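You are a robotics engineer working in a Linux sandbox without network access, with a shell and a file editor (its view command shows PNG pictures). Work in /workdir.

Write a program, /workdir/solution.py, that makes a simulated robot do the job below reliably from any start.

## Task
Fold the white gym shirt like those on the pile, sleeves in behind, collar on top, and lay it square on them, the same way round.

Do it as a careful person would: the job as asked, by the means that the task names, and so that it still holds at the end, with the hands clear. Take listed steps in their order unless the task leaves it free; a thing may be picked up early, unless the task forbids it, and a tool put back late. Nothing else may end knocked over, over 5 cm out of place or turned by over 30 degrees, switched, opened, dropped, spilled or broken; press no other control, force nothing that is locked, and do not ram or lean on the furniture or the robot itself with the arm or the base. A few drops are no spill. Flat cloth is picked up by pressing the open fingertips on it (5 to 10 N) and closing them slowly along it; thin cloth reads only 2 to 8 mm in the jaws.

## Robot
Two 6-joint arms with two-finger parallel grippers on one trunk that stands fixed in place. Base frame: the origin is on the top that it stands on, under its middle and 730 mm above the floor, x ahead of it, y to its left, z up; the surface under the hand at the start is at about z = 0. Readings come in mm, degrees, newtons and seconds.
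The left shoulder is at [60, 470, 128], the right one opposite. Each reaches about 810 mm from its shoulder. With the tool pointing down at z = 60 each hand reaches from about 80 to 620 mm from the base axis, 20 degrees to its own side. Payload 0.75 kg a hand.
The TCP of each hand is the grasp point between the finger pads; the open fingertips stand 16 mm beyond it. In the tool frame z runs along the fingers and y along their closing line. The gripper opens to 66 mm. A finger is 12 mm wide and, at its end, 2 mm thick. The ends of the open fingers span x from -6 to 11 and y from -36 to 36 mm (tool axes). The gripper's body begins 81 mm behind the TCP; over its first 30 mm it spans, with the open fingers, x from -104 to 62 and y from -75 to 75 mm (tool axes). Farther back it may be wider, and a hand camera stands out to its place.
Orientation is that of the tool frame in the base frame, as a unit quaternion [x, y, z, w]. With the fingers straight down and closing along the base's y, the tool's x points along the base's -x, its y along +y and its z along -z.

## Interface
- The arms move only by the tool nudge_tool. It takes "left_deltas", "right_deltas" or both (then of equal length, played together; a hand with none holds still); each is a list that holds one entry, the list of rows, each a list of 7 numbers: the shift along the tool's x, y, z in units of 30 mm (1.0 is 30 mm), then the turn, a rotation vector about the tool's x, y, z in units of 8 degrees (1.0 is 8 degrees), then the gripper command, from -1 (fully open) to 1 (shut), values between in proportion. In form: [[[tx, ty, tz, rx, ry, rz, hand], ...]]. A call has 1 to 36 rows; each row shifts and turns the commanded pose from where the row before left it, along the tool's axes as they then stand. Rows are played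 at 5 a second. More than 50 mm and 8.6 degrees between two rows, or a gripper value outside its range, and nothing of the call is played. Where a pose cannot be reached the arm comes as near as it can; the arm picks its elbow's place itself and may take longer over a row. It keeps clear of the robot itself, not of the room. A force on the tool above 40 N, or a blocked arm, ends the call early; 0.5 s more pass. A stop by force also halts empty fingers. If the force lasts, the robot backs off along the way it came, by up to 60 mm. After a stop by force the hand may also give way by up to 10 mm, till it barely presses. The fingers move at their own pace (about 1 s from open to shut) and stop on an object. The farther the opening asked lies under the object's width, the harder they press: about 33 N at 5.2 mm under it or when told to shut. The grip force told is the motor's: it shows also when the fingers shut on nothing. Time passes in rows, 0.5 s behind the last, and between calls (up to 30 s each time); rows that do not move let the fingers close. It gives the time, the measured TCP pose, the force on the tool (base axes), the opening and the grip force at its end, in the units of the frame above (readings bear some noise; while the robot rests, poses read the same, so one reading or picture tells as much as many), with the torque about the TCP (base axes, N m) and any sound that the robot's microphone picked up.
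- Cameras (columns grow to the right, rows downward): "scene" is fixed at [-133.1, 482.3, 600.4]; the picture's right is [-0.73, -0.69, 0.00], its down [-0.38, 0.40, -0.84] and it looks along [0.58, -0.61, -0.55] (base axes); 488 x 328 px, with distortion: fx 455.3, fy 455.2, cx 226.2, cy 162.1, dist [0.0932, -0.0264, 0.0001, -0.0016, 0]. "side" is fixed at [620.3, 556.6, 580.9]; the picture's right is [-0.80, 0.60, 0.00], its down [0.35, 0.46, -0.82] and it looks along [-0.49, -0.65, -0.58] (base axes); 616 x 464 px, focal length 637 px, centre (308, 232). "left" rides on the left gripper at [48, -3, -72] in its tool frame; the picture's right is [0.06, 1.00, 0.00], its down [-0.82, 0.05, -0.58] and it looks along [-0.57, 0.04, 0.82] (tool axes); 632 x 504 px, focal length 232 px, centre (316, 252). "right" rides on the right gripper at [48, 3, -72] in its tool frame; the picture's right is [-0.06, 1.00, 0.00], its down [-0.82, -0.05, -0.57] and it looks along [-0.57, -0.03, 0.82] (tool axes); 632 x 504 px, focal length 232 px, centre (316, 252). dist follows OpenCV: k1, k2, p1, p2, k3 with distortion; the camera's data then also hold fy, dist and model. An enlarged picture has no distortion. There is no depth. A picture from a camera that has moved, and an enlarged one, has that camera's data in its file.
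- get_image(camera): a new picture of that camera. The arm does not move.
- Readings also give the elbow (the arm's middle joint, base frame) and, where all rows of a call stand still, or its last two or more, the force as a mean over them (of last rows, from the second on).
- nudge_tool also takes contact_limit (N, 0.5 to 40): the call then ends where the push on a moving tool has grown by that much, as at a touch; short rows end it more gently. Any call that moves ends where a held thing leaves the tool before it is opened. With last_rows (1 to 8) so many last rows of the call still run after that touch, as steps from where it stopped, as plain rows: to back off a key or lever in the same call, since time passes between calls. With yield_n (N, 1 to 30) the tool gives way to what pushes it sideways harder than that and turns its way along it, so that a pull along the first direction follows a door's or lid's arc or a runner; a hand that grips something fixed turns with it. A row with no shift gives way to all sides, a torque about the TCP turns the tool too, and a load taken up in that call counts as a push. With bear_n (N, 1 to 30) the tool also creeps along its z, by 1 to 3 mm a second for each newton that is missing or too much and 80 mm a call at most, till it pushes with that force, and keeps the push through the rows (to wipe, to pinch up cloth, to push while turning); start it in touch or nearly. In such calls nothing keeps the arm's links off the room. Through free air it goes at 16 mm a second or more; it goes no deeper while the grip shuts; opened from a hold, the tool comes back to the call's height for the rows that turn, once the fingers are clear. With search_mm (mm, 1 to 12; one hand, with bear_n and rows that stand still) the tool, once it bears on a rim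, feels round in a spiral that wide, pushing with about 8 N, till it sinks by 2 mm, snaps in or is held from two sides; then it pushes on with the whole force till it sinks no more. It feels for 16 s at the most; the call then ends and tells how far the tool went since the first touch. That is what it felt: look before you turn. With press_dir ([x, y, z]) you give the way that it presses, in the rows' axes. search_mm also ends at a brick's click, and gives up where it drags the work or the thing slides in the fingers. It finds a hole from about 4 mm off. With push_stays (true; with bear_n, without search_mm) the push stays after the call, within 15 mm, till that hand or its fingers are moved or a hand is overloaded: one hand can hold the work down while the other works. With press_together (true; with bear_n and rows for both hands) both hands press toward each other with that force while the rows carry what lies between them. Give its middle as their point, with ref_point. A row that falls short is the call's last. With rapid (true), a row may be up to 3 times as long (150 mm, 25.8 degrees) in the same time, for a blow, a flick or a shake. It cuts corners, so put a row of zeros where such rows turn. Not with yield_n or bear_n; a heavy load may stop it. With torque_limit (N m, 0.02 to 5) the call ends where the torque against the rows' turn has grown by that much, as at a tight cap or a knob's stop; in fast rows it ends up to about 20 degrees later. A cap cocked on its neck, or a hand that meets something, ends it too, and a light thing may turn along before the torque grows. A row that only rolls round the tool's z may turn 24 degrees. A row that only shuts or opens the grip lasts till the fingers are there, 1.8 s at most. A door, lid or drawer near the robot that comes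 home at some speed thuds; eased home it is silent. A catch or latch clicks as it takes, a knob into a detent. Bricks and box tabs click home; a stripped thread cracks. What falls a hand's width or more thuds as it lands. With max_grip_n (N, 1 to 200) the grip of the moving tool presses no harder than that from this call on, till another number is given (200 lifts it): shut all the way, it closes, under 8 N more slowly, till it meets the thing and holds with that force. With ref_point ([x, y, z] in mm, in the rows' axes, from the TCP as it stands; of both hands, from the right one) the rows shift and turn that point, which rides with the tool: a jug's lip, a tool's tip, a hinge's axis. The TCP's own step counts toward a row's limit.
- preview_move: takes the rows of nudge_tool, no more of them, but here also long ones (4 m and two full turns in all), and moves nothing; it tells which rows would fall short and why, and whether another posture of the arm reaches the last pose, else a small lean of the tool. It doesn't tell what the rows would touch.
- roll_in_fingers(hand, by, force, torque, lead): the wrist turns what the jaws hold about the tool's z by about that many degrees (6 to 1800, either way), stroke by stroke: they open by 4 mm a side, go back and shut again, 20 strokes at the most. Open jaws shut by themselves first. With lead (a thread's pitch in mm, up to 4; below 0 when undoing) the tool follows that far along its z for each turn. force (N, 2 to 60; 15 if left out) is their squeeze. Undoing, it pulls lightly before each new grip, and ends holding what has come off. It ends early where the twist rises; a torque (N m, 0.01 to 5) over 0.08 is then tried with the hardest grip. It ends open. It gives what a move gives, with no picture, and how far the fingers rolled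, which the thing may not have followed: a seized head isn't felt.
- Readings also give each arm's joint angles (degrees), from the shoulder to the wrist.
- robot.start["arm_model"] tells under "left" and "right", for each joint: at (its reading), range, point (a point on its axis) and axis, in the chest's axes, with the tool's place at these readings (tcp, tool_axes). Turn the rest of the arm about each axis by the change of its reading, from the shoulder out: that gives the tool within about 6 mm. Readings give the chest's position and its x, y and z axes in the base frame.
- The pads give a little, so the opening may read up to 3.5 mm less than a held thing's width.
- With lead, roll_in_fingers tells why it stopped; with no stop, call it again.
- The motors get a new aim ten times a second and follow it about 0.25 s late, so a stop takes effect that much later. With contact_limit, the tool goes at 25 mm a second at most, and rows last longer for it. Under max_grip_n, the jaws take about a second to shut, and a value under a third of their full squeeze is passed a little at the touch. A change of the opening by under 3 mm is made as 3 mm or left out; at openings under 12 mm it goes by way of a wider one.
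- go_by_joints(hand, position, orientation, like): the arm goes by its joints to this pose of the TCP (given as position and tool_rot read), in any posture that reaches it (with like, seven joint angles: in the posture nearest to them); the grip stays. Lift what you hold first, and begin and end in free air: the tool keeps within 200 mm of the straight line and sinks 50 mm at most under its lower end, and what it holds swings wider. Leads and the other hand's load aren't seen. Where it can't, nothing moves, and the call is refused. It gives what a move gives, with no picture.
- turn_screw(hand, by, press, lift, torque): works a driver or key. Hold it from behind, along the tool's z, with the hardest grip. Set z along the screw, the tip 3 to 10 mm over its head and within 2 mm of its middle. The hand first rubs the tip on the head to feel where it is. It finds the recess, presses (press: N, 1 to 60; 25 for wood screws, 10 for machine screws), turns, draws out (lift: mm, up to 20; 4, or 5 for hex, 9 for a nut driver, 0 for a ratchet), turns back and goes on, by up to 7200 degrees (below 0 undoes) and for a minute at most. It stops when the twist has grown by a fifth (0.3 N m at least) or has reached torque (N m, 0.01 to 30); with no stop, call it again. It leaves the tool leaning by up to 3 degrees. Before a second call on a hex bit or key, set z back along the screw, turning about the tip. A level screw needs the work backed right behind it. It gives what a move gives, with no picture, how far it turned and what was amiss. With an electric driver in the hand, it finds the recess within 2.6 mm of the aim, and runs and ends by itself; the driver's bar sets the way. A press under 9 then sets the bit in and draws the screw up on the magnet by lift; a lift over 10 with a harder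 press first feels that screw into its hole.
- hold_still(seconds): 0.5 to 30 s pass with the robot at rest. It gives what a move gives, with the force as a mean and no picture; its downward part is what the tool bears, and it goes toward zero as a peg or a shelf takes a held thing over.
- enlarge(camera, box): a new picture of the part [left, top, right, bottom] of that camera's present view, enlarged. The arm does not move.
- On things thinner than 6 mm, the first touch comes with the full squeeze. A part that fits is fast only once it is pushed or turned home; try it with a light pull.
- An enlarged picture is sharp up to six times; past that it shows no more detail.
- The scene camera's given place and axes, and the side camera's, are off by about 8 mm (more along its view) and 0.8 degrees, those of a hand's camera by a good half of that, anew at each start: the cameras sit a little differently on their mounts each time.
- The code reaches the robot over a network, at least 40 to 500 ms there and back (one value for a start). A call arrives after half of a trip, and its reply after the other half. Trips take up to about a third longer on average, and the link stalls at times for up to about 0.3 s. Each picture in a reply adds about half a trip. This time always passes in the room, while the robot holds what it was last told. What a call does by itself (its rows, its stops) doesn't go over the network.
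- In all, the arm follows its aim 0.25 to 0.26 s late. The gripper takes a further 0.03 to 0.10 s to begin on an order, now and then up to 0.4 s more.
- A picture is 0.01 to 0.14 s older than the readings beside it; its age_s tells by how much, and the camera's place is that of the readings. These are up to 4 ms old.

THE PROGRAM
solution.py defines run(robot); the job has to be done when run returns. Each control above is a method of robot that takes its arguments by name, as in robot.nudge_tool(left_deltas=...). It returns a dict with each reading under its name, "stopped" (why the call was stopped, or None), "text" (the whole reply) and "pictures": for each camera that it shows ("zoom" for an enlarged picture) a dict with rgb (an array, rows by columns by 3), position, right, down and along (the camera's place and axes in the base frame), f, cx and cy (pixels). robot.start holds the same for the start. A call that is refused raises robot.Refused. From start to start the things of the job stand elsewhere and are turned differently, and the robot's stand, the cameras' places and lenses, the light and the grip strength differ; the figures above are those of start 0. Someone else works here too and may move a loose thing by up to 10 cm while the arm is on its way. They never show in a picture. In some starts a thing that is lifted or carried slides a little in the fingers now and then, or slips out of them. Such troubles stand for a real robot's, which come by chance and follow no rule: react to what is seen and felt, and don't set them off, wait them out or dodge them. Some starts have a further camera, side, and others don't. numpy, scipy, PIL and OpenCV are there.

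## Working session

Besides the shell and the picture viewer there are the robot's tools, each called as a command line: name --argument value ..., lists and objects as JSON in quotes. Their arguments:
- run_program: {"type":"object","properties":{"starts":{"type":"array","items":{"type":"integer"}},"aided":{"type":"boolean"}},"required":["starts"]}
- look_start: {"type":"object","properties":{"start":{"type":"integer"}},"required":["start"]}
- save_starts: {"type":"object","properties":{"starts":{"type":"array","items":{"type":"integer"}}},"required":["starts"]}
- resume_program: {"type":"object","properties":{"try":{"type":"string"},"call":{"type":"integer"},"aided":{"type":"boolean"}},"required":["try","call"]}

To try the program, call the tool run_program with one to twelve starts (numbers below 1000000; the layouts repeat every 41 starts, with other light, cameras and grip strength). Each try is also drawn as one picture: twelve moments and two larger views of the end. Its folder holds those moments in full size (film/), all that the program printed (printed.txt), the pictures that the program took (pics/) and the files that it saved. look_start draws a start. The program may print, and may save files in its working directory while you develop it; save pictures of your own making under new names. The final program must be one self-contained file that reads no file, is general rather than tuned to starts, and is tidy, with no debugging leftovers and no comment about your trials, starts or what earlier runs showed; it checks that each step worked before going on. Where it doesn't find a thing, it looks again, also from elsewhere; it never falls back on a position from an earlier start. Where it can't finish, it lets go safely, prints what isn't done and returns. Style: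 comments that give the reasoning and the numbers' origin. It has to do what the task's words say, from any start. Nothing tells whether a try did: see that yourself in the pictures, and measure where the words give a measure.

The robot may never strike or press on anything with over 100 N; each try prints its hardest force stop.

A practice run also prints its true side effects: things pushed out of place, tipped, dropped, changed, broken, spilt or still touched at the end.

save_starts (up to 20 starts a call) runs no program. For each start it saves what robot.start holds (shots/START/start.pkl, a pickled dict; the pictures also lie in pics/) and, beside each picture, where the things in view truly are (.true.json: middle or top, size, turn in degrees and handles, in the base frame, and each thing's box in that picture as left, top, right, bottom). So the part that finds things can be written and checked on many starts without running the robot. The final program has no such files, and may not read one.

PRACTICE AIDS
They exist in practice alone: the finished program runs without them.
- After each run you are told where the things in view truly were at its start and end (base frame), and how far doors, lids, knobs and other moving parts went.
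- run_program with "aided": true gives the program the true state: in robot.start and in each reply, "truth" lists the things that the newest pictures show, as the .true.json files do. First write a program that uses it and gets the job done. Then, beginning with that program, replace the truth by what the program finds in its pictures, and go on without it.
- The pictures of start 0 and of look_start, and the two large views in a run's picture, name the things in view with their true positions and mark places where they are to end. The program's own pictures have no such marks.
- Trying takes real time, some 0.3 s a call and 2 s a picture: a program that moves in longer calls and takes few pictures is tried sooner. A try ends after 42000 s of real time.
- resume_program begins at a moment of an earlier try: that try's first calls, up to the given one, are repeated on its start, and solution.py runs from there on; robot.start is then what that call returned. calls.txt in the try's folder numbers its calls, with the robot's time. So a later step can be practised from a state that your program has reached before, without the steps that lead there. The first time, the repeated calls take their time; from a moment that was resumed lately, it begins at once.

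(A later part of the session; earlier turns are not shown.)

```bash
cd /workdir && ls && wc -l p*.py && cat p4_job.py
```

```text
bk.py
build.py
dev.py
dl.py
e1.py
e2.py
e3.py
e4.py
geo0.py
geo1.py
geo2.py
geo3.py
geo4.py
geo5.py
geo6.py
hz.py
lib0.py
lib1.py
lib2.py
mk.sh
mock.py
mont.py
old_carry.py
old_p3_run013.py
old_p4_run012.py
old_p4_run013.py
p1_core.py
p2_vision.py
p3_plan.py
p4_job.py
pics
rs.sh
runs
rv.py
shots
show.py
solution.py
start0
sv.py
t1.py
t2.py
t3.py
t4.py
tools_overview.py
v
variants.py
  280 p1_core.py
  326 p2_vision.py
  150 p3_plan.py
  346 p4_job.py
 1102 total


# ---------------------------------------------------------------- the job

P = dict(out=8, jaws=42, force=7.0, roll=35, rise=0.9, slack=0.08, slack2=0.05, low=14, allow=0, sallow=20, tipout=3, tipu=11, hemu=18,
         sliden=5.0, stretch=14, flip=False, back=34, hbite=32, hjaws=44, fbite=44, fjaws=56,
         cbite=28, cjaws=40, cin=16, crise=0.9, croll=0, clow=24, cpull=26, fpull=5, fast=6, spread=12, iron=0,
         way=180, pin=20, pout=12, tilt=0, lift=100, skim=60, proll=0, gap=35, endu=8, dragn=3.0, dragjaws=40, drows=12, stroke=0, strokez=18, stop=99)

# Fingertips, yaw and lean for the first pictures: they cover the table from several sides, and
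# move every joint enough to tell its error.
SURVEY = [{"left": ((230, 260, 330), -30, 12), "right": ((250, -320, 330), 0, 0)},
          {"left": ((380, 330, 280), -90, 10), "right": ((330, -230, 320), -80, 0)},
          {"left": ((320, 300, 320), 50, 5), "right": ((300, -350, 300), 60, 8)},
          {"left": ((400, 330, 250), -20, 10), "right": ((230, -130, 330), 30, 15)},
          {"left": ((190, 350, 220), -60, 0), "right": ((380, -60, 200), 90, 12)},
          {"left": ((330, 170, 170), -10, 5), "right": ((260, -140, 190), 30, 10)}]

HOVER = 10.0            # pressing begins this far over the cloth, which covers the arm's errors
PRESS_ROWS = 5          # at 16 mm/s the hand closes that gap within these rows
DRAG_N = 3.0


class Job:
    def __init__(self, robot):
        self.robot, self.rig = robot, Rig(robot)
        self.arms = self.rig.arms
        self.sides, self.end, self.package = [None, None], (0.0, 0.0), None
        self.radius = CLOTH_Z       # of the shirt's edges: half its thickness

    # ------------------------------------------------------------ looking

    def snap(self, hands):
        return [View(self.robot.get_image(camera=h)["pictures"][h], self.arms[h]) for h in hands]

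    def survey(self):
        views = []
        for stop in SURVEY:
            self.rig.travel({h: (np.array(tip, float), tool(yaw, lean), OPEN) for h, (tip, yaw, lean) in stop.items()})
            views += self.snap(HANDS)
        found = survey_shirt(views)
        if found is None:
            raise Trouble("no open shirt is seen")
        self.pose, self.half = found
        self.table = Table(views, [arm.shoulder for arm in self.arms.values()])
        shirt = ndimage.binary_dilation(plan_mask(place(self.pose, self.outline())), iterations=2)
        found = find_pile(views, self.half, self.arms["right"].shoulder[:2], 600, without=shirt | ~self.table.top)
        if found is None:
            raise Trouble("no pile is seen")
        self.pile, self.size = found
        self.table.set_pile(place(self.pile, pile_outline(self.half, *self.size)))
        print('survey', self.pose, self.pile, self.size, 'far', PLAN_POINTS[:, 100][self.table.top[:, 100]][:, 0].max())

    def outline(self):
        if self.package is not None:
            return pile_outline(self.half, *self.package)
        return folded_outline(self.half, self.sides, self.end)

    def centre(self):
        """The middle of the shirt as it is folded now, in its own frame."""
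        outline = self.outline()
        return (outline.min(0) + outline.max(0)) / 2

    def middle(self):
        return place(self.pose, self.centre())

    def measure(self, views, loose):
        """Fits the shirt's pose and folds to the views; the folds named in loose may be well off."""
        if self.package is not None:
            values, borne = fit_outline(views, lambda p: place(p, pile_outline(self.half, *p[3:])), np.r_[self.pose, self.package],
                                        np.r_[30.0, 30, 10, [20 if loose else 3] * 2], self.radius, (25, 16, 10, 8, 7), self.radius)
            print('measure', self.pose, self.package, '->', values, 'borne %.2f' % borne)
            if borne > 0.5:
                self.pose, self.package = values[:3], values[3:]
            return borne > 0.5
        folded = [k for k in (0, 1) if self.sides[k] is not None]

        def unpack(values):
            return [values[5 + 2 * k:][:2] if k in folded else None for k in (0, 1)], values[3:5]

        guess = np.concatenate([self.pose, self.end] + [(0, 0) if s is None else s for s in self.sides])
        spread = np.repeat([30.0, 10.0] + [20.0 if name in loose else 3.0 for name in ("end", 0, 1)], [2, 1, 2, 2, 2])
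        values, borne = fit_outline(views, lambda p: place(p, folded_outline(self.half, *unpack(p))), guess, spread,
                                    self.radius, (25, 16, 10, 6, 5), self.radius)
        print('measure', guess, '->', values, 'borne %.2f' % borne)
        if borne < 0.5:
            return False
        self.pose = values[:3]
        self.sides, self.end = unpack(values)
        return True

    def look(self, first=None, loose=(), hands=HANDS):
        """Finds the shirt anew: where it should be, else round about, else from other sides."""
        views = []
        for swing in (0, 25, -25):
            self.rig.travel({h: view_step(self.arms[h], self.middle(), swing * (1 if h == "right" else -1))
                             for h in hands}, first=first)
            first = None
            views += self.snap(hands)
            if self.measure(views, loose):
                return
            expected = self.pose
            self.pose, _ = search(views, self.outline(), self.radius, self.pose[2] + np.arange(-40, 41, 5),
                                  self.middle(), 160, self.table.height > 0)
            if self.measure(views, loose):
                return
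            self.pose = expected
        raise Trouble("the shirt does not lie as it should")

    def offset(self, hand, point):
        """How far a point of the shirt lies from where it is taken to be, seen from just above it."""
        pose, borne = fit_outline(self.snap([hand]), lambda p: place(p, self.outline()), self.pose,
                                  np.array([10.0, 10, 1]), self.radius, (12, 8, 5, 4), self.radius, place(self.pose, point))
        shift = place(pose, point) - place(self.pose, point)
        print('   hover', hand, shift, '%.2f' % borne)
        return shift if borne > 0.5 else np.zeros(2)

    # ------------------------------------------------------------ handling

    def press(self, steps, force):
        """Sets the fingertips down on the steps, from a little above, till they bear with this force."""
        self.rig.play({h: line(self.rig.step(h), backed(step, HOVER), 3) for h, step in steps.items()})
        for _ in range(4):
            self.rig.play({h: [self.rig.step(h)] * PRESS_ROWS for h in steps}, bear_n=force)
            if all(self.arms[h].pose[0][2] < step[0][2] + 5 for h, step in steps.items()):
                return

    def drag(self, path, contacts, opening, force):
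        """Slides the shirt along a path under fingertips that press on it, then looks at it."""
        middle = np.mean(list(contacts.values()), axis=0)
        tracks = {h: drag_track(self.arms[h], path, spot, P['stretch'] / 2 * (spot - middle) / (np.linalg.norm(spot - middle) + 1e-6),
                                self.radius, opening) for h, spot in contacts.items()}
        self.rig.travel({h: backed(track[0], 45) for h, track in tracks.items()})
        self.press({h: track[0] for h, track in tracks.items()}, force)
        self.rig.play({h: [(at_height(tip, self.arms[h].pose[0][2]), axes, opening) for tip, axes, _ in track[1:]]
                       for h, track in tracks.items()}, bear_n=force)
        self.pose = path[-1]
        self.look({h: line(self.rig.step(h), backed(self.rig.step(h), 70), 2) for h in contacts}, hands=list(contacts))

    def slide(self, turn, needs, best, aside):
        """Takes the shirt, flat on the table, to where the next fold is in reach."""
        outline = self.outline()
        goal = plan_spot(self.table, outline, turn, needs)
        path = plan_path(self.table, outline, self.pose, goal)
        spots = np.stack(np.meshgrid(np.arange(35, 450, 10.0), np.arange(-aside, aside + 1, 10.0)), -1).reshape(-1, 2)
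        spots = spots[[cv2.pointPolygonTest(outline.astype(np.float32), tuple(spot), True) > 28 for spot in spots]]
        contacts = {h: plan_contact(self.arms[h], path, best[h], spots) for h in HANDS}
        print('slide', self.pose, '->', goal, contacts, len(path))
        self.drag(path, contacts, 20.0, P['sliden'])

    def pinch(self, grips, axes, outward, jaws, tilted=False):
        """Pinches up the cloth just outside the grips (points of the shirt); tells whether all hold.

        The inner finger stands still at the grip while the outer one sweeps the edge up to it,
        for a finger that moved on the cloth would pull the whole shirt along."""
        across = {h: axes[h][:, 1] * np.sign(axes[h][:2, 1] @ heading(outward)) for h in grips}
        hands = list(grips)
        for attempt in range(3):
            deeper = 8.0 * attempt
            steps = {h: (at_height(place(self.pose, grips[h]), self.radius) + across[h] * (jaws - deeper) / 2,
                         axes[h], jaws + deeper) for h in hands}
            for h in hands:
                steps[h][0][2] = max(steps[h][0][2], abs(across[h][2]) * jaws / 2)
            self.rig.travel({h: backed(steps[h], ABOVE) for h in hands}, height=80 if attempt == 0 else 30)
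            steps = {h: (steps[h][0] + at_height(self.offset(h, grips[h]), 0), *steps[h][1:]) for h in hands}
            self.press(steps, P['force'])
            self.dev(hands)
            tracks = {}
            for h in hands:
                tip, now, opening = self.rig.step(h)
                shut = (tip - across[h] * opening / 2 * ((1, 1, -1) if tilted else 1), now, 0.0)
                tracks[h] = line(self.rig.step(h), shut, 4) + [shut] * 2
            self.rig.play(tracks, bear_n=P['force'])
            print('PINCH', attempt, jaws, {h: self.arms[h].width for h in hands})
            hands = [h for h in hands if self.arms[h].width < 1.5]
            if not hands:
                return True
            self.rig.play({h: line(self.rig.step(h), backed(self.rig.step(h), 50), 2) for h in hands})
        return False

    def release(self, hands, opening=26.0):
        """Tracks that open the jaws and draw the fingers out from the cloth."""
        tracks = {}
        for hand in hands:
            opened = (*self.rig.step(hand)[:2], opening)
            tracks[hand] = [opened] + line(opened, backed(opened, 55), 3)
        return tracks

    def fold(self, grips, landings, way, rise, roll, low, jaws, shares, spread=0.0, **options):
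        """Turns an edge over with both hands. way is the bearing, on the shirt, from the fold to that edge."""
        outward = self.pose[2] + way
        apart = place((0, 0, self.pose[2]), grips["left"] - grips["right"])
        apart *= spread / 2 / np.linalg.norm(apart)

        def track(hand, axes, roll, shares):
            return fold_track(at_height(place(self.pose, grips[hand]), CLOTH_Z), at_height(place(self.pose, landings[hand]), low),
                              axes, outward, rise, roll, shares, apart if hand == "left" else -apart)

        ways = plan_hands(self.arms, self.table, outward, roll, track, jaws)
        tracks = {h: track(h, *ways[h], shares) for h in HANDS}
        axes = {h: ways[h][0] for h in HANDS}
        for h, t in tracks.items():
            print('fold', h, t[0][0], t[-1][0], 'yaw %.0f lean %.0f roll %.0f' % (wrap(bearing(-axes[h][:2, 0]) - outward), np.degrees(np.arccos(-axes[h][2, 2])), ways[h][1]),
                  'slack %.0f head %.0f' % (min(self.arms[h].slack(*s[:2]) for s in t), min(self.table.headroom(*s[:2]) for s in t)),
                  'gap %.0f' % min(map(hand_gap, *tracks.values())))
        if not self.pinch(grips, axes, outward, jaws):
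            raise Trouble("the cloth cannot be pinched")
        self.rig.play({h: steps[1:-2] for h, steps in tracks.items()}, **options)
        if all(s is not None for s in self.sides):
            self.dev(['scene', 'side'])
        self.rig.play({h: steps[-2:] for h, steps in tracks.items()})
        return self.release(HANDS)

    def dev(self, cameras):
        for camera in cameras:
            if camera in self.robot.start['pictures']:
                self.robot.get_image(camera=camera)

    # ------------------------------------------------------------ the steps

    def side_grips(self, k):
        sign = (1, -1)[k]
        return {"left": (self.half[CUFF_HIGH] - (P['tipu'], P['jaws'] - P['tipout'])) * (1, sign),
                "right": (self.half[HEM] + (P['hemu'], P['out'] - P['jaws'])) * (1, sign)}

    def fold_sides(self):
        width = self.size[1] + 4
        needs = [(self.side_grips(k)[h], self.arms[h].shoulder, 240, 550) for k in (0, 1) for h in HANDS]
        top = self.half[NAPE, 0]
        self.slide(90, needs, {"left": (top - 60, 135), "right": (35, -10)}, 200)
        for k in (1, 0):
            sign, other = (1, -1)[k], self.sides[1 - k]
            aim = np.full(2, width / 2) if other is None else width / 2 + (width / 2 - other) / 2
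            grips = self.side_grips(k)
            landings = {h: (g[0], sign * (2 * np.interp(g[0], (0, top), aim) + P['sallow' if h == 'left' else 'allow']) - g[1]) for h, g in grips.items()}
            first = self.fold(grips, landings, sign * 90, P['rise'], P['roll'], P['low'], P['jaws'], np.linspace(0, 1, 13))
            self.sides[k] = aim
            self.radius += 2.5
            self.look(first, [k])

    def shoulder_grips(self, bite):
        grips = {}
        for hand, k, sign in (("right", 0, 1), ("left", 1, -1)):
            v = self.sides[k][1] - P['cin']
            edge = np.interp(v, self.half[[NECK, SHOULDER], 1], self.half[[NECK, SHOULDER], 0])
            grips[hand] = np.array([edge - bite, sign * v])
        return grips

    def fold_collar(self):
        top = self.half[COLLAR_TIP, 0]
        needs = []
        for h, g in self.shoulder_grips(P['cbite']).items():
            needs += [((20, g[1]), self.arms[h].shoulder, 240, 610), ((top, g[1]), np.zeros(2), 160, 999)]
        self.slide(180, needs, {"left": (top - 45, 0), "right": (60, 0)}, 0)
        hem = np.mean(self.end)
        if P['flip']:
            grips = {"right": np.array([self.end[0] + P['hbite'], self.sides[0][0] - 20]),
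                     "left": np.array([self.end[1] + P['hbite'], 20 - self.sides[1][0]])}
            landings = {h: (top - P['back'] - P['hbite'] + 8, g[1]) for h, g in grips.items()}
            first = self.fold(grips, landings, 180, 0.75, 25, 24, P['hjaws'], np.linspace(0, 1, 15))
            self.end, self.radius = [(top - P['back'] + hem) / 2 + 8] * 2, 11.0
            self.look(first, ["end"])
            grips, jaws = self.shoulder_grips(P['fbite']), P['fjaws']
            end = np.mean(self.end)
            landings = {h: (2 * end - g[0] - P['fpull'], g[1]) for h, g in grips.items()}
        else:
            grips, jaws = self.shoulder_grips(P['cbite']), P['cjaws']
            landings = {h: (hem + top - g[0] - P['cpull'], g[1]) for h, g in grips.items()}
        shares = np.r_[np.linspace(0, 0.45, 7), np.linspace(0.45, 0.88, P['fast'] + 1)[1:], 0.94, 1]
        first = self.fold(grips, landings, 0, P['crise'], P['croll'], P['clow'], jaws, shares, P['spread'], **({'rapid': True} if P['fast'] < 6 else {}))
        tip = landings["left"][0] - (top - grips["left"][0])
        self.pose = np.array([*place(self.pose, (tip + self.size[0] / 2, (grips["left"][1] + grips["right"][1]) / 2)), wrap(self.pose[2] + 180)])
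        self.package, self.radius = self.size + (5, 10), 12.0
        self.look(first, True)
        self.dev(['scene', 'side'])
        for u in (45, -35)[:P['iron']]:
            tracks = {h: [(at_height(place(self.pose, (u, sign * v)), self.radius), tool(self.pose[2] - sign * 90, 32), 45.0) for v in (52, 60, 68, 76, 84)]
                      for h, sign in (("left", 1), ("right", -1))}
            self.rig.travel({h: backed(t[0], 45) for h, t in tracks.items()}, height=50)
            self.press({h: t[0] for h, t in tracks.items()}, 3.0)
            self.rig.play({h: [(s[0] + self.arms[h].pose[0] - t[0][0], *s[1:]) for s in t[1:]] for h, t in tracks.items()}, bear_n=3.0)
            self.rig.play({h: line(self.rig.step(h), backed(self.rig.step(h), 70), 2) for h in HANDS})
        if P['iron']:
            self.look(None, True)

    def lay(self):
        arm = self.arms["right"]
        way = heading(P['way'])
        reach, own = abs(way) @ self.size / 2, abs(way) @ self.package / 2
        goal = np.array([*place(self.pile, -way * (reach + P['gap'] + own)), self.pile[2]])
        path = plan_path(self.table, self.outline(), self.pose, goal)
        print('slide', self.pose, '->', goal, len(path))
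        self.rig.travel({"left": (np.array([300., 330, 220]), tool(-80, 30), OPEN)})
        self.drag(path, {"right": np.zeros(2)}, P['dragjaws'], P['dragn'])
        grip = way * (abs(way) @ self.package / 2 - P['pin'])
        skew = 90 if P['way'] == 180 else 0

        def held(turn, tilt):
            return tipped(tool(turn + skew), turn + P['way'] + 180, tilt)

        if not self.pinch({"right": grip}, {"right": held(self.pose[2], P['tilt'])}, self.pose[2] + P['way'], P['pin'] + P['pout'], True):
            raise Trouble("the cloth cannot be pinched")
        self.dev(['right'])
        s0 = unplace(self.pile, arm.pose[0][:2]) @ way

        def over(s, z, tilt):
            return at_height(place(self.pile, way * s), z), held(self.pile[2], tilt), 0.0

        a, b = over(s0 + 15, P['lift'], P['tilt']), over(45 - reach, P['lift'], P['tilt'])
        m = over(0, P['skim'] + 6, (P['tilt'] + P['proll']) / 2)
        c = over((reach if P['way'] == 180 else own) - P['endu'], P['skim'], P['proll'])
        spy = (np.array([*(self.pile[:2] + (0, 440)), 170]), tool(-90, 50), OPEN)
        self.rig.play({"right": line(self.rig.step("right"), a, 4) + line(a, b, 4), "left": line(self.rig.step("left"), spy, 8)})
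        self.dev(['scene', 'left'])
        self.rig.play({"right": line(self.rig.step("right"), m, P['drows'] // 3) + line(m, between(m, c, 0.8), P['drows'] // 3)})
        self.rig.play({"right": line(self.rig.step("right"), c, 2)})
        self.dev(['scene'])
        above = (at_height(self.pile[:2] - 60 * heading(self.pile[2] + 60), 230), tool(self.pile[2] + 60), OPEN)
        self.rig.travel({"right": above}, first=self.release(["right"], 30.0), height=150)
        self.dev(['scene', 'left', 'right'])
        if P['stroke']:
            z = PILE_TOP + P['strokez']
            strokes = ([((u, 0), (u, v), 90) for u in (-45, 50) for v in (80, -80)] if P['stroke'] == 1 else
                       [((-85, v), (85, v), 0) for v in (-32, 32)])
            track = []
            for p, q, yaw in strokes:
                a, b = ((at_height(place(self.pile, x), z), tool(self.pile[2] + yaw), 50.0) for x in (p, q))
                track += [backed(a, 45)] + line(backed(a, 45), a, 2) + line(a, b, 4 if P['stroke'] == 1 else 7) + [backed(b, 45)]
            self.rig.travel({"right": track[0]})
            self.rig.play({"right": track[1:]})
            self.rig.travel({"right": above}, height=150)
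            self.dev(['scene', 'left', 'right'])


def run(robot):
    job = Job(robot)
    robot.job = job
    try:
        job.survey()
        job.fold_sides()
        if P['stop'] > 1:
            job.fold_collar()
        if P['stop'] > 2:
            job.lay()
    except Trouble as trouble:
        print("Not done:", trouble)
```

```bash
cd /workdir && cat p1_core.py && cat variants.py
```

```text
"""Fold the gym shirt like those on the pile and lay it on them.

Lengths are in mm and angles in degrees, in the base frame. A garment's own
frame has u from the middle of the hem toward the collar and v to the left of it.
"""
from itertools import product

import cv2
import numpy as np
from scipy import ndimage
from scipy.spatial.transform import Rotation

HANDS = ("left", "right")
UP = np.array([0.0, 0.0, 1.0])

# Figures from the robot's description.
TIP = 16.0                      # the fingertips stand this far beyond the TCP
OPEN = 66.0                     # full opening of the jaws
ROW_MM, ROW_DEG = 30.0, 8.0     # units of a row
MAX_MM, MAX_DEG = 48.0, 8.3     # just under the 50 mm and 8.6 degrees allowed per row
MAX_ROWS = 36
# Points of the gripper's body in tool axes from the fingertips: the spans that are given for its
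# first 30 mm (the jaws' rail along y, a bracket either way along x), and the wrist behind it.
BODY = np.array([(x, side * y, z) for x, y in ((-104, 35), (-45, 75), (45, 75), (62, 30))
                 for side in (-1, 0, 1) for z in (-97, -127)]
                + [(x, y, -216) for x in (-45, 45) for y in (-45, 45)], float)

TRAVEL_Z = 110.0                # fingertips cross the table this high, over baskets and piles


class Trouble(Exception):
    """A step did not work and cannot be put right."""


# ---------------------------------------------------------------- geometry

def rot(axis, degrees):
    """Rotation matrix about an axis."""
    return cv2.Rodrigues(np.asarray(axis, float) * np.radians(degrees))[0]


def rot_y(degrees):
    c, s = np.cos(np.radians(degrees)), np.sin(np.radians(degrees))
    return np.array([[c, 0, s], [0, 1, 0], [-s, 0, c]])


def rot_z(degrees):
    c, s = np.cos(np.radians(degrees)), np.sin(np.radians(degrees))
    return np.array([[c, -s, 0], [s, c, 0], [0, 0, 1]])


def turn_vector(matrix):
    """Rotation vector in degrees."""
    return Rotation.from_matrix(matrix).as_rotvec(degrees=True)


def heading(degrees):
    return np.array([np.cos(np.radians(degrees)), np.sin(np.radians(degrees))])


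def bearing(vector):
    return float(np.degrees(np.arctan2(vector[1], vector[0])))


def wrap(degrees):
    return (degrees + 180.0) % 360.0 - 180.0


def at_height(xy, z):
    return np.array([xy[0], xy[1], z], float)


def tool(yaw, lean=0.0):
    """Tool axes with the hand camera looking toward yaw and the fingers leaning that way.

    The jaws close across yaw, so both fingertips stand at the same height."""
    return rot_z(yaw) @ rot_y(180.0 - lean)


def tipped(axes, toward, degrees):
    """Tool axes tipped so that fingers that pointed down point toward a bearing."""
    return rot(at_height(heading(toward - 90.0), 0), degrees) @ axes


def place(pose, points):
    """Points (u, v) of a garment lying at pose (x, y, turn), in the base frame."""
    return np.asarray(points, float) @ rot_z(pose[2])[:2, :2].T + np.asarray(pose[:2])


def unplace(pose, points):
    """Points of the base frame in the frame of a garment."""
    return (np.asarray(points, float) - np.asarray(pose[:2])) @ rot_z(pose[2])[:2, :2]


def along_outline(polygon, step):
    """Evenly spread points on a closed polygon."""
    closed = np.vstack([polygon, polygon[:1]])
    run = np.r_[0, np.cumsum(np.linalg.norm(np.diff(closed, axis=0), axis=1))]
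    s = np.arange(0, run[-1], step)
    return np.c_[np.interp(s, run, closed[:, 0]), np.interp(s, run, closed[:, 1])]


# ---------------------------------------------------------------- the arms

class Arm:
    """One arm: its kinematics, its readings and their errors.

    Angles are kept as (azimuth, upper arm from upright, elbow bend, forearm roll, wrist bend,
    tool roll). A pose is (fingertip middle, tool axes)."""

    def __init__(self, name, start):
        self.name = name
        model = start["arm_model"][name]
        points = np.array(model["point"], float)
        self.shoulder = points[1] + np.array(start["chest position"])
        self.upper = np.linalg.norm(points[3] - points[1])
        self.fore = np.linalg.norm(points[5] - points[3])
        self.hand = np.linalg.norm(np.array(model["tcp"]) - points[5]) + TIP
        # The upper arm is cranked, so its line differs from the shoulder's reading by a fixed angle.
        line = points[3] - points[1]
        crank = np.degrees(np.arcsin(np.hypot(*line[:2]) / self.upper))
        crank = crank * np.sign(line[:2] @ (points[5] - points[1])[:2]) - model["at"][1]
        ranges = np.array(model["range"], float)[[0, 1, 3, 4, 5, 6]]
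        self.ranges = ranges + np.array([0, crank, -crank, 0, 0, 0])[:, None]
        self.errors = np.zeros(12)      # six joint zeros, then shift and turn of the camera's mount
        self.read(start)
        picture = start["pictures"][name]
        tip, axes = self.reading
        self.mount = (axes.T @ (picture["position"] - tip),
                      axes.T @ np.c_[picture["right"], picture["down"], picture["along"]])
        self.opening = OPEN             # what the jaws were last told

    def read(self, reply):
        axes = Rotation.from_quat(reply[self.name + "_tool_rot"]).as_matrix()
        self.reading = (np.array(reply[self.name + "_position"]) + TIP * axes[:, 2], axes)
        self.width = reply[self.name + "_grip_width"]

    def angles(self, tip, axes):
        wrist = tip - self.hand * axes[:, 2] - self.shoulder
        a, b = self.upper, self.fore
        d = min(np.linalg.norm(wrist), a + b - 1e-6)
        slope = np.degrees(np.arctan2(np.hypot(wrist[0], wrist[1]), wrist[2]))
        upper = slope - np.degrees(np.arccos(np.clip((a * a + d * d - b * b) / (2 * a * d), -1, 1)))
        fore = slope + np.degrees(np.arccos(np.clip((b * b + d * d - a * a) / (2 * b * d), -1, 1)))
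        m = (rot_z(bearing(wrist)) @ rot_y(fore)).T @ axes
        return np.array([bearing(wrist), upper, fore - upper, bearing(m[:2, 2]),
                         np.degrees(np.arccos(np.clip(m[2, 2], -1, 1))), bearing((-m[2, 0], m[2, 1]))])

    def links(self, q):
        """Elbow, wrist and pose at these angles."""
        swing = rot_z(q[0])
        fore = swing @ rot_y(q[1] + q[2])
        axes = fore @ rot_z(q[3]) @ rot_y(q[4]) @ rot_z(q[5])
        elbow = self.shoulder + self.upper * (swing @ rot_y(q[1]))[:, 2]
        wrist = elbow + self.fore * fore[:, 2]
        return elbow, wrist, (wrist + self.hand * axes[:, 2], axes)

    def shifted(self, pose, change):
        return self.links(self.angles(*pose) + change)[2]

    @property
    def pose(self):
        """Where the fingertips truly are."""
        return self.shifted(self.reading, self.errors[:6])

    def camera(self, pose, errors=None):
        """Place and axes of the hand's camera when the tool truly has this pose."""
        errors = self.errors if errors is None else errors
        tip, axes = pose
        return (tip + axes @ (self.mount[0] + errors[6:9]),
                axes @ cv2.Rodrigues(np.radians(errors[9:]))[0] @ self.mount[1])

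    def slack(self, tip, axes):
        """How far, in degrees, the nearest joint is from trouble; below 0 the pose is avoided.

        An elbow within 20 degrees of straight and a wrist within 15 are trouble too: there small
        steps of the tool need large steps of the joints."""
        q = self.angles(tip, axes) - self.errors[:6]
        stretch = np.linalg.norm(tip - self.hand * axes[:, 2] - self.shoulder) - self.upper - self.fore
        return min((q - self.ranges[:, 0]).min() - 3, (self.ranges[:, 1] - q).min() - 3,
                   q[2] - 20 - max(stretch, 0), 150 - q[2], q[4] - 15)

    def spine(self, pose):
        """Points along the forearm and the hand, for keeping the two arms apart."""
        elbow, wrist, _ = self.links(self.angles(*pose[:2]))
        return np.vstack([np.linspace(elbow, wrist, 5), np.linspace(wrist, pose[0] - 100 * pose[1][:, 2], 3)])


def between(a, b, share):
    """The step (fingertips, axes, opening) that lies a share of the way from a to b."""
    turn = cv2.Rodrigues(np.radians(turn_vector(a[1].T @ b[1])) * share)[0]
    return a[0] + (b[0] - a[0]) * share, a[1] @ turn, a[2] + (b[2] - a[2]) * share


def effort(a, b):
    """How many of the longest plain rows lie between two steps."""
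    return max(np.linalg.norm(b[0] - a[0]) / MAX_MM, np.linalg.norm(turn_vector(a[1].T @ b[1])) / MAX_DEG, 1e-3)


def line(a, b, rows):
    """Evenly spaced steps from a (left out) to b."""
    return [between(a, b, k / rows) for k in range(1, rows + 1)]


class Rig:
    """Moves the two arms along tracks of steps (fingertips, axes, opening), in true coordinates.

    Friction stops a hand several mm short of its command. Each call counts its rows from where the
    hand is read to be, so that lag cancels in a call that goes on the way the last one ended."""

    def __init__(self, robot):
        self.robot = robot
        self.arms = {name: Arm(name, robot.start) for name in HANDS}

    def step(self, hand):
        """The step at which a hand stands."""
        return (*self.arms[hand].pose, self.arms[hand].opening)

    def play(self, tracks, **options):
        """Plays the tracks together; returns whether they ran to their end."""
        count = max(map(len, tracks.values()))
        told = {h: [(*self.arms[h].reading, self.arms[h].opening)] for h in tracks}
        for k in range(count):
            goals = {}
            for h, track in tracks.items():
                tip, axes, opening = track[min(k, len(track) - 1)]
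                goals[h] = (*self.arms[h].shifted((tip, axes), -self.arms[h].errors[:6]), opening)
            rows = int(np.ceil(max(effort(told[h][-1], goals[h]) for h in tracks) / (3 if "rapid" in options else 1)))
            for h in tracks:
                told[h] += line(told[h][-1], goals[h], rows)
        count = max(map(len, told.values())) - 1
        return all(self._call({h: steps[k:k + MAX_ROWS + 1] for h, steps in told.items()}, options)
                   for k in range(0, count, MAX_ROWS))

    def _call(self, told, options):
        deltas = {h + "_deltas": [[
            [*map(float, a[1].T @ (b[0] - TIP * b[1][:, 2] - a[0] + TIP * a[1][:, 2]) / ROW_MM),
             *map(float, turn_vector(a[1].T @ b[1]) / ROW_DEG), float(np.clip(1 - 2 * b[2] / OPEN, -1, 1))]
            for a, b in zip(steps, steps[1:])]] for h, steps in told.items()}
        reply = self.robot.nudge_tool(**deltas, **options)
        for h, arm in self.arms.items():
            arm.read(reply)
            if h in told:
                arm.opening = told[h][-1][2]
        return not reply["stopped"] and "out of reach" not in reply["text"]

    def route(self, hand, start, goal, height):
        """Corners of a way to goal: up, across by the joints (which is always in reach), down."""
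        arm = self.arms[hand]

        def raised(step):
            tip = at_height(step[0], max(step[0][2], height))
            while tip[2] > step[0][2] + 5 and arm.slack(tip, step[1]) < 0:
                tip[2] -= 5
            return tip, step[1], step[2]

        a, b = raised(start), raised(goal)
        qa, qb = arm.angles(*a[:2]), arm.angles(*b[:2])
        corners = [start, a]
        for share in np.linspace(0, 1, 13)[1:]:
            tip, axes = arm.links(qa + (qb - qa) * share)[2]
            floor = a[0][2] + (b[0][2] - a[0][2]) * share
            corners.append((at_height(tip, max(tip[2], min(floor, height))), axes, goal[2]))
        return corners + [goal]

    def travel(self, goals, height=TRAVEL_Z, first=None):
        """Takes the hands to their goals through free air, after the tracks in first."""
        first = {h: (first or {}).get(h, [self.step(h)]) for h in goals}
        lead = max(map(len, first.values()))
        routes = {h: self.route(h, first[h][-1], goal, height) for h, goal in goals.items()}
        cost = {h: np.cumsum([0, *map(effort, r, r[1:])]) for h, r in routes.items()}
        rows = int(np.ceil(1.08 * max(c[-1] for c in cost.values()))) + 1
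        tracks = {}
        for h, corners in routes.items():
            marks = np.interp(np.linspace(0, cost[h][-1], rows + 1)[1:], cost[h], np.arange(len(corners)))
            index = np.minimum(marks.astype(int), len(corners) - 2)
            tracks[h] = (first[h] + first[h][-1:] * (lead - len(first[h]))
                         + [between(corners[i], corners[i + 1], m - i) for i, m in zip(index, marks)])[lead == 1:]
        return self.play(tracks)

S=dict(way=-90,pin=32,lift=110,endu=10)
VAR={0:dict(fast=3,pin=18), 2:dict(fast=2,pin=24,tilt=20,proll=30,sliden=7.), 15:dict(fast=3,crise=.65,pin=24,tilt=25,proll=30,stroke=2),
 24:dict(S,fast=6,spread=22,tilt=15,proll=15,iron=2), 29:dict(S,fast=3,crise=1.0,spread=22,tilt=25,proll=25,stroke=1), 30:dict(S,fast=2,crise=.75,pin=26,tilt=20,proll=20,iron=1,stretch=28),
 4:dict(flip=True,pin=18,stroke=1), 14:dict(flip=True,crise=1.0,spread=20,pin=20,tilt=20,proll=20,sliden=7.,stretch=28), 33:dict(flip=True,crise=.7,pin=14,pout=14,fbite=52,fjaws=62,iron=2),
 1:dict(S,flip=True,tilt=20,proll=20,fbite=36,fjaws=48,back=24), 9:dict(S,flip=True,tilt=0,pin=36,fast=3,stroke=2), 6:dict(S,flip=True,tilt=25,proll=40,croll=25,fpull=20,lift=95)}
```

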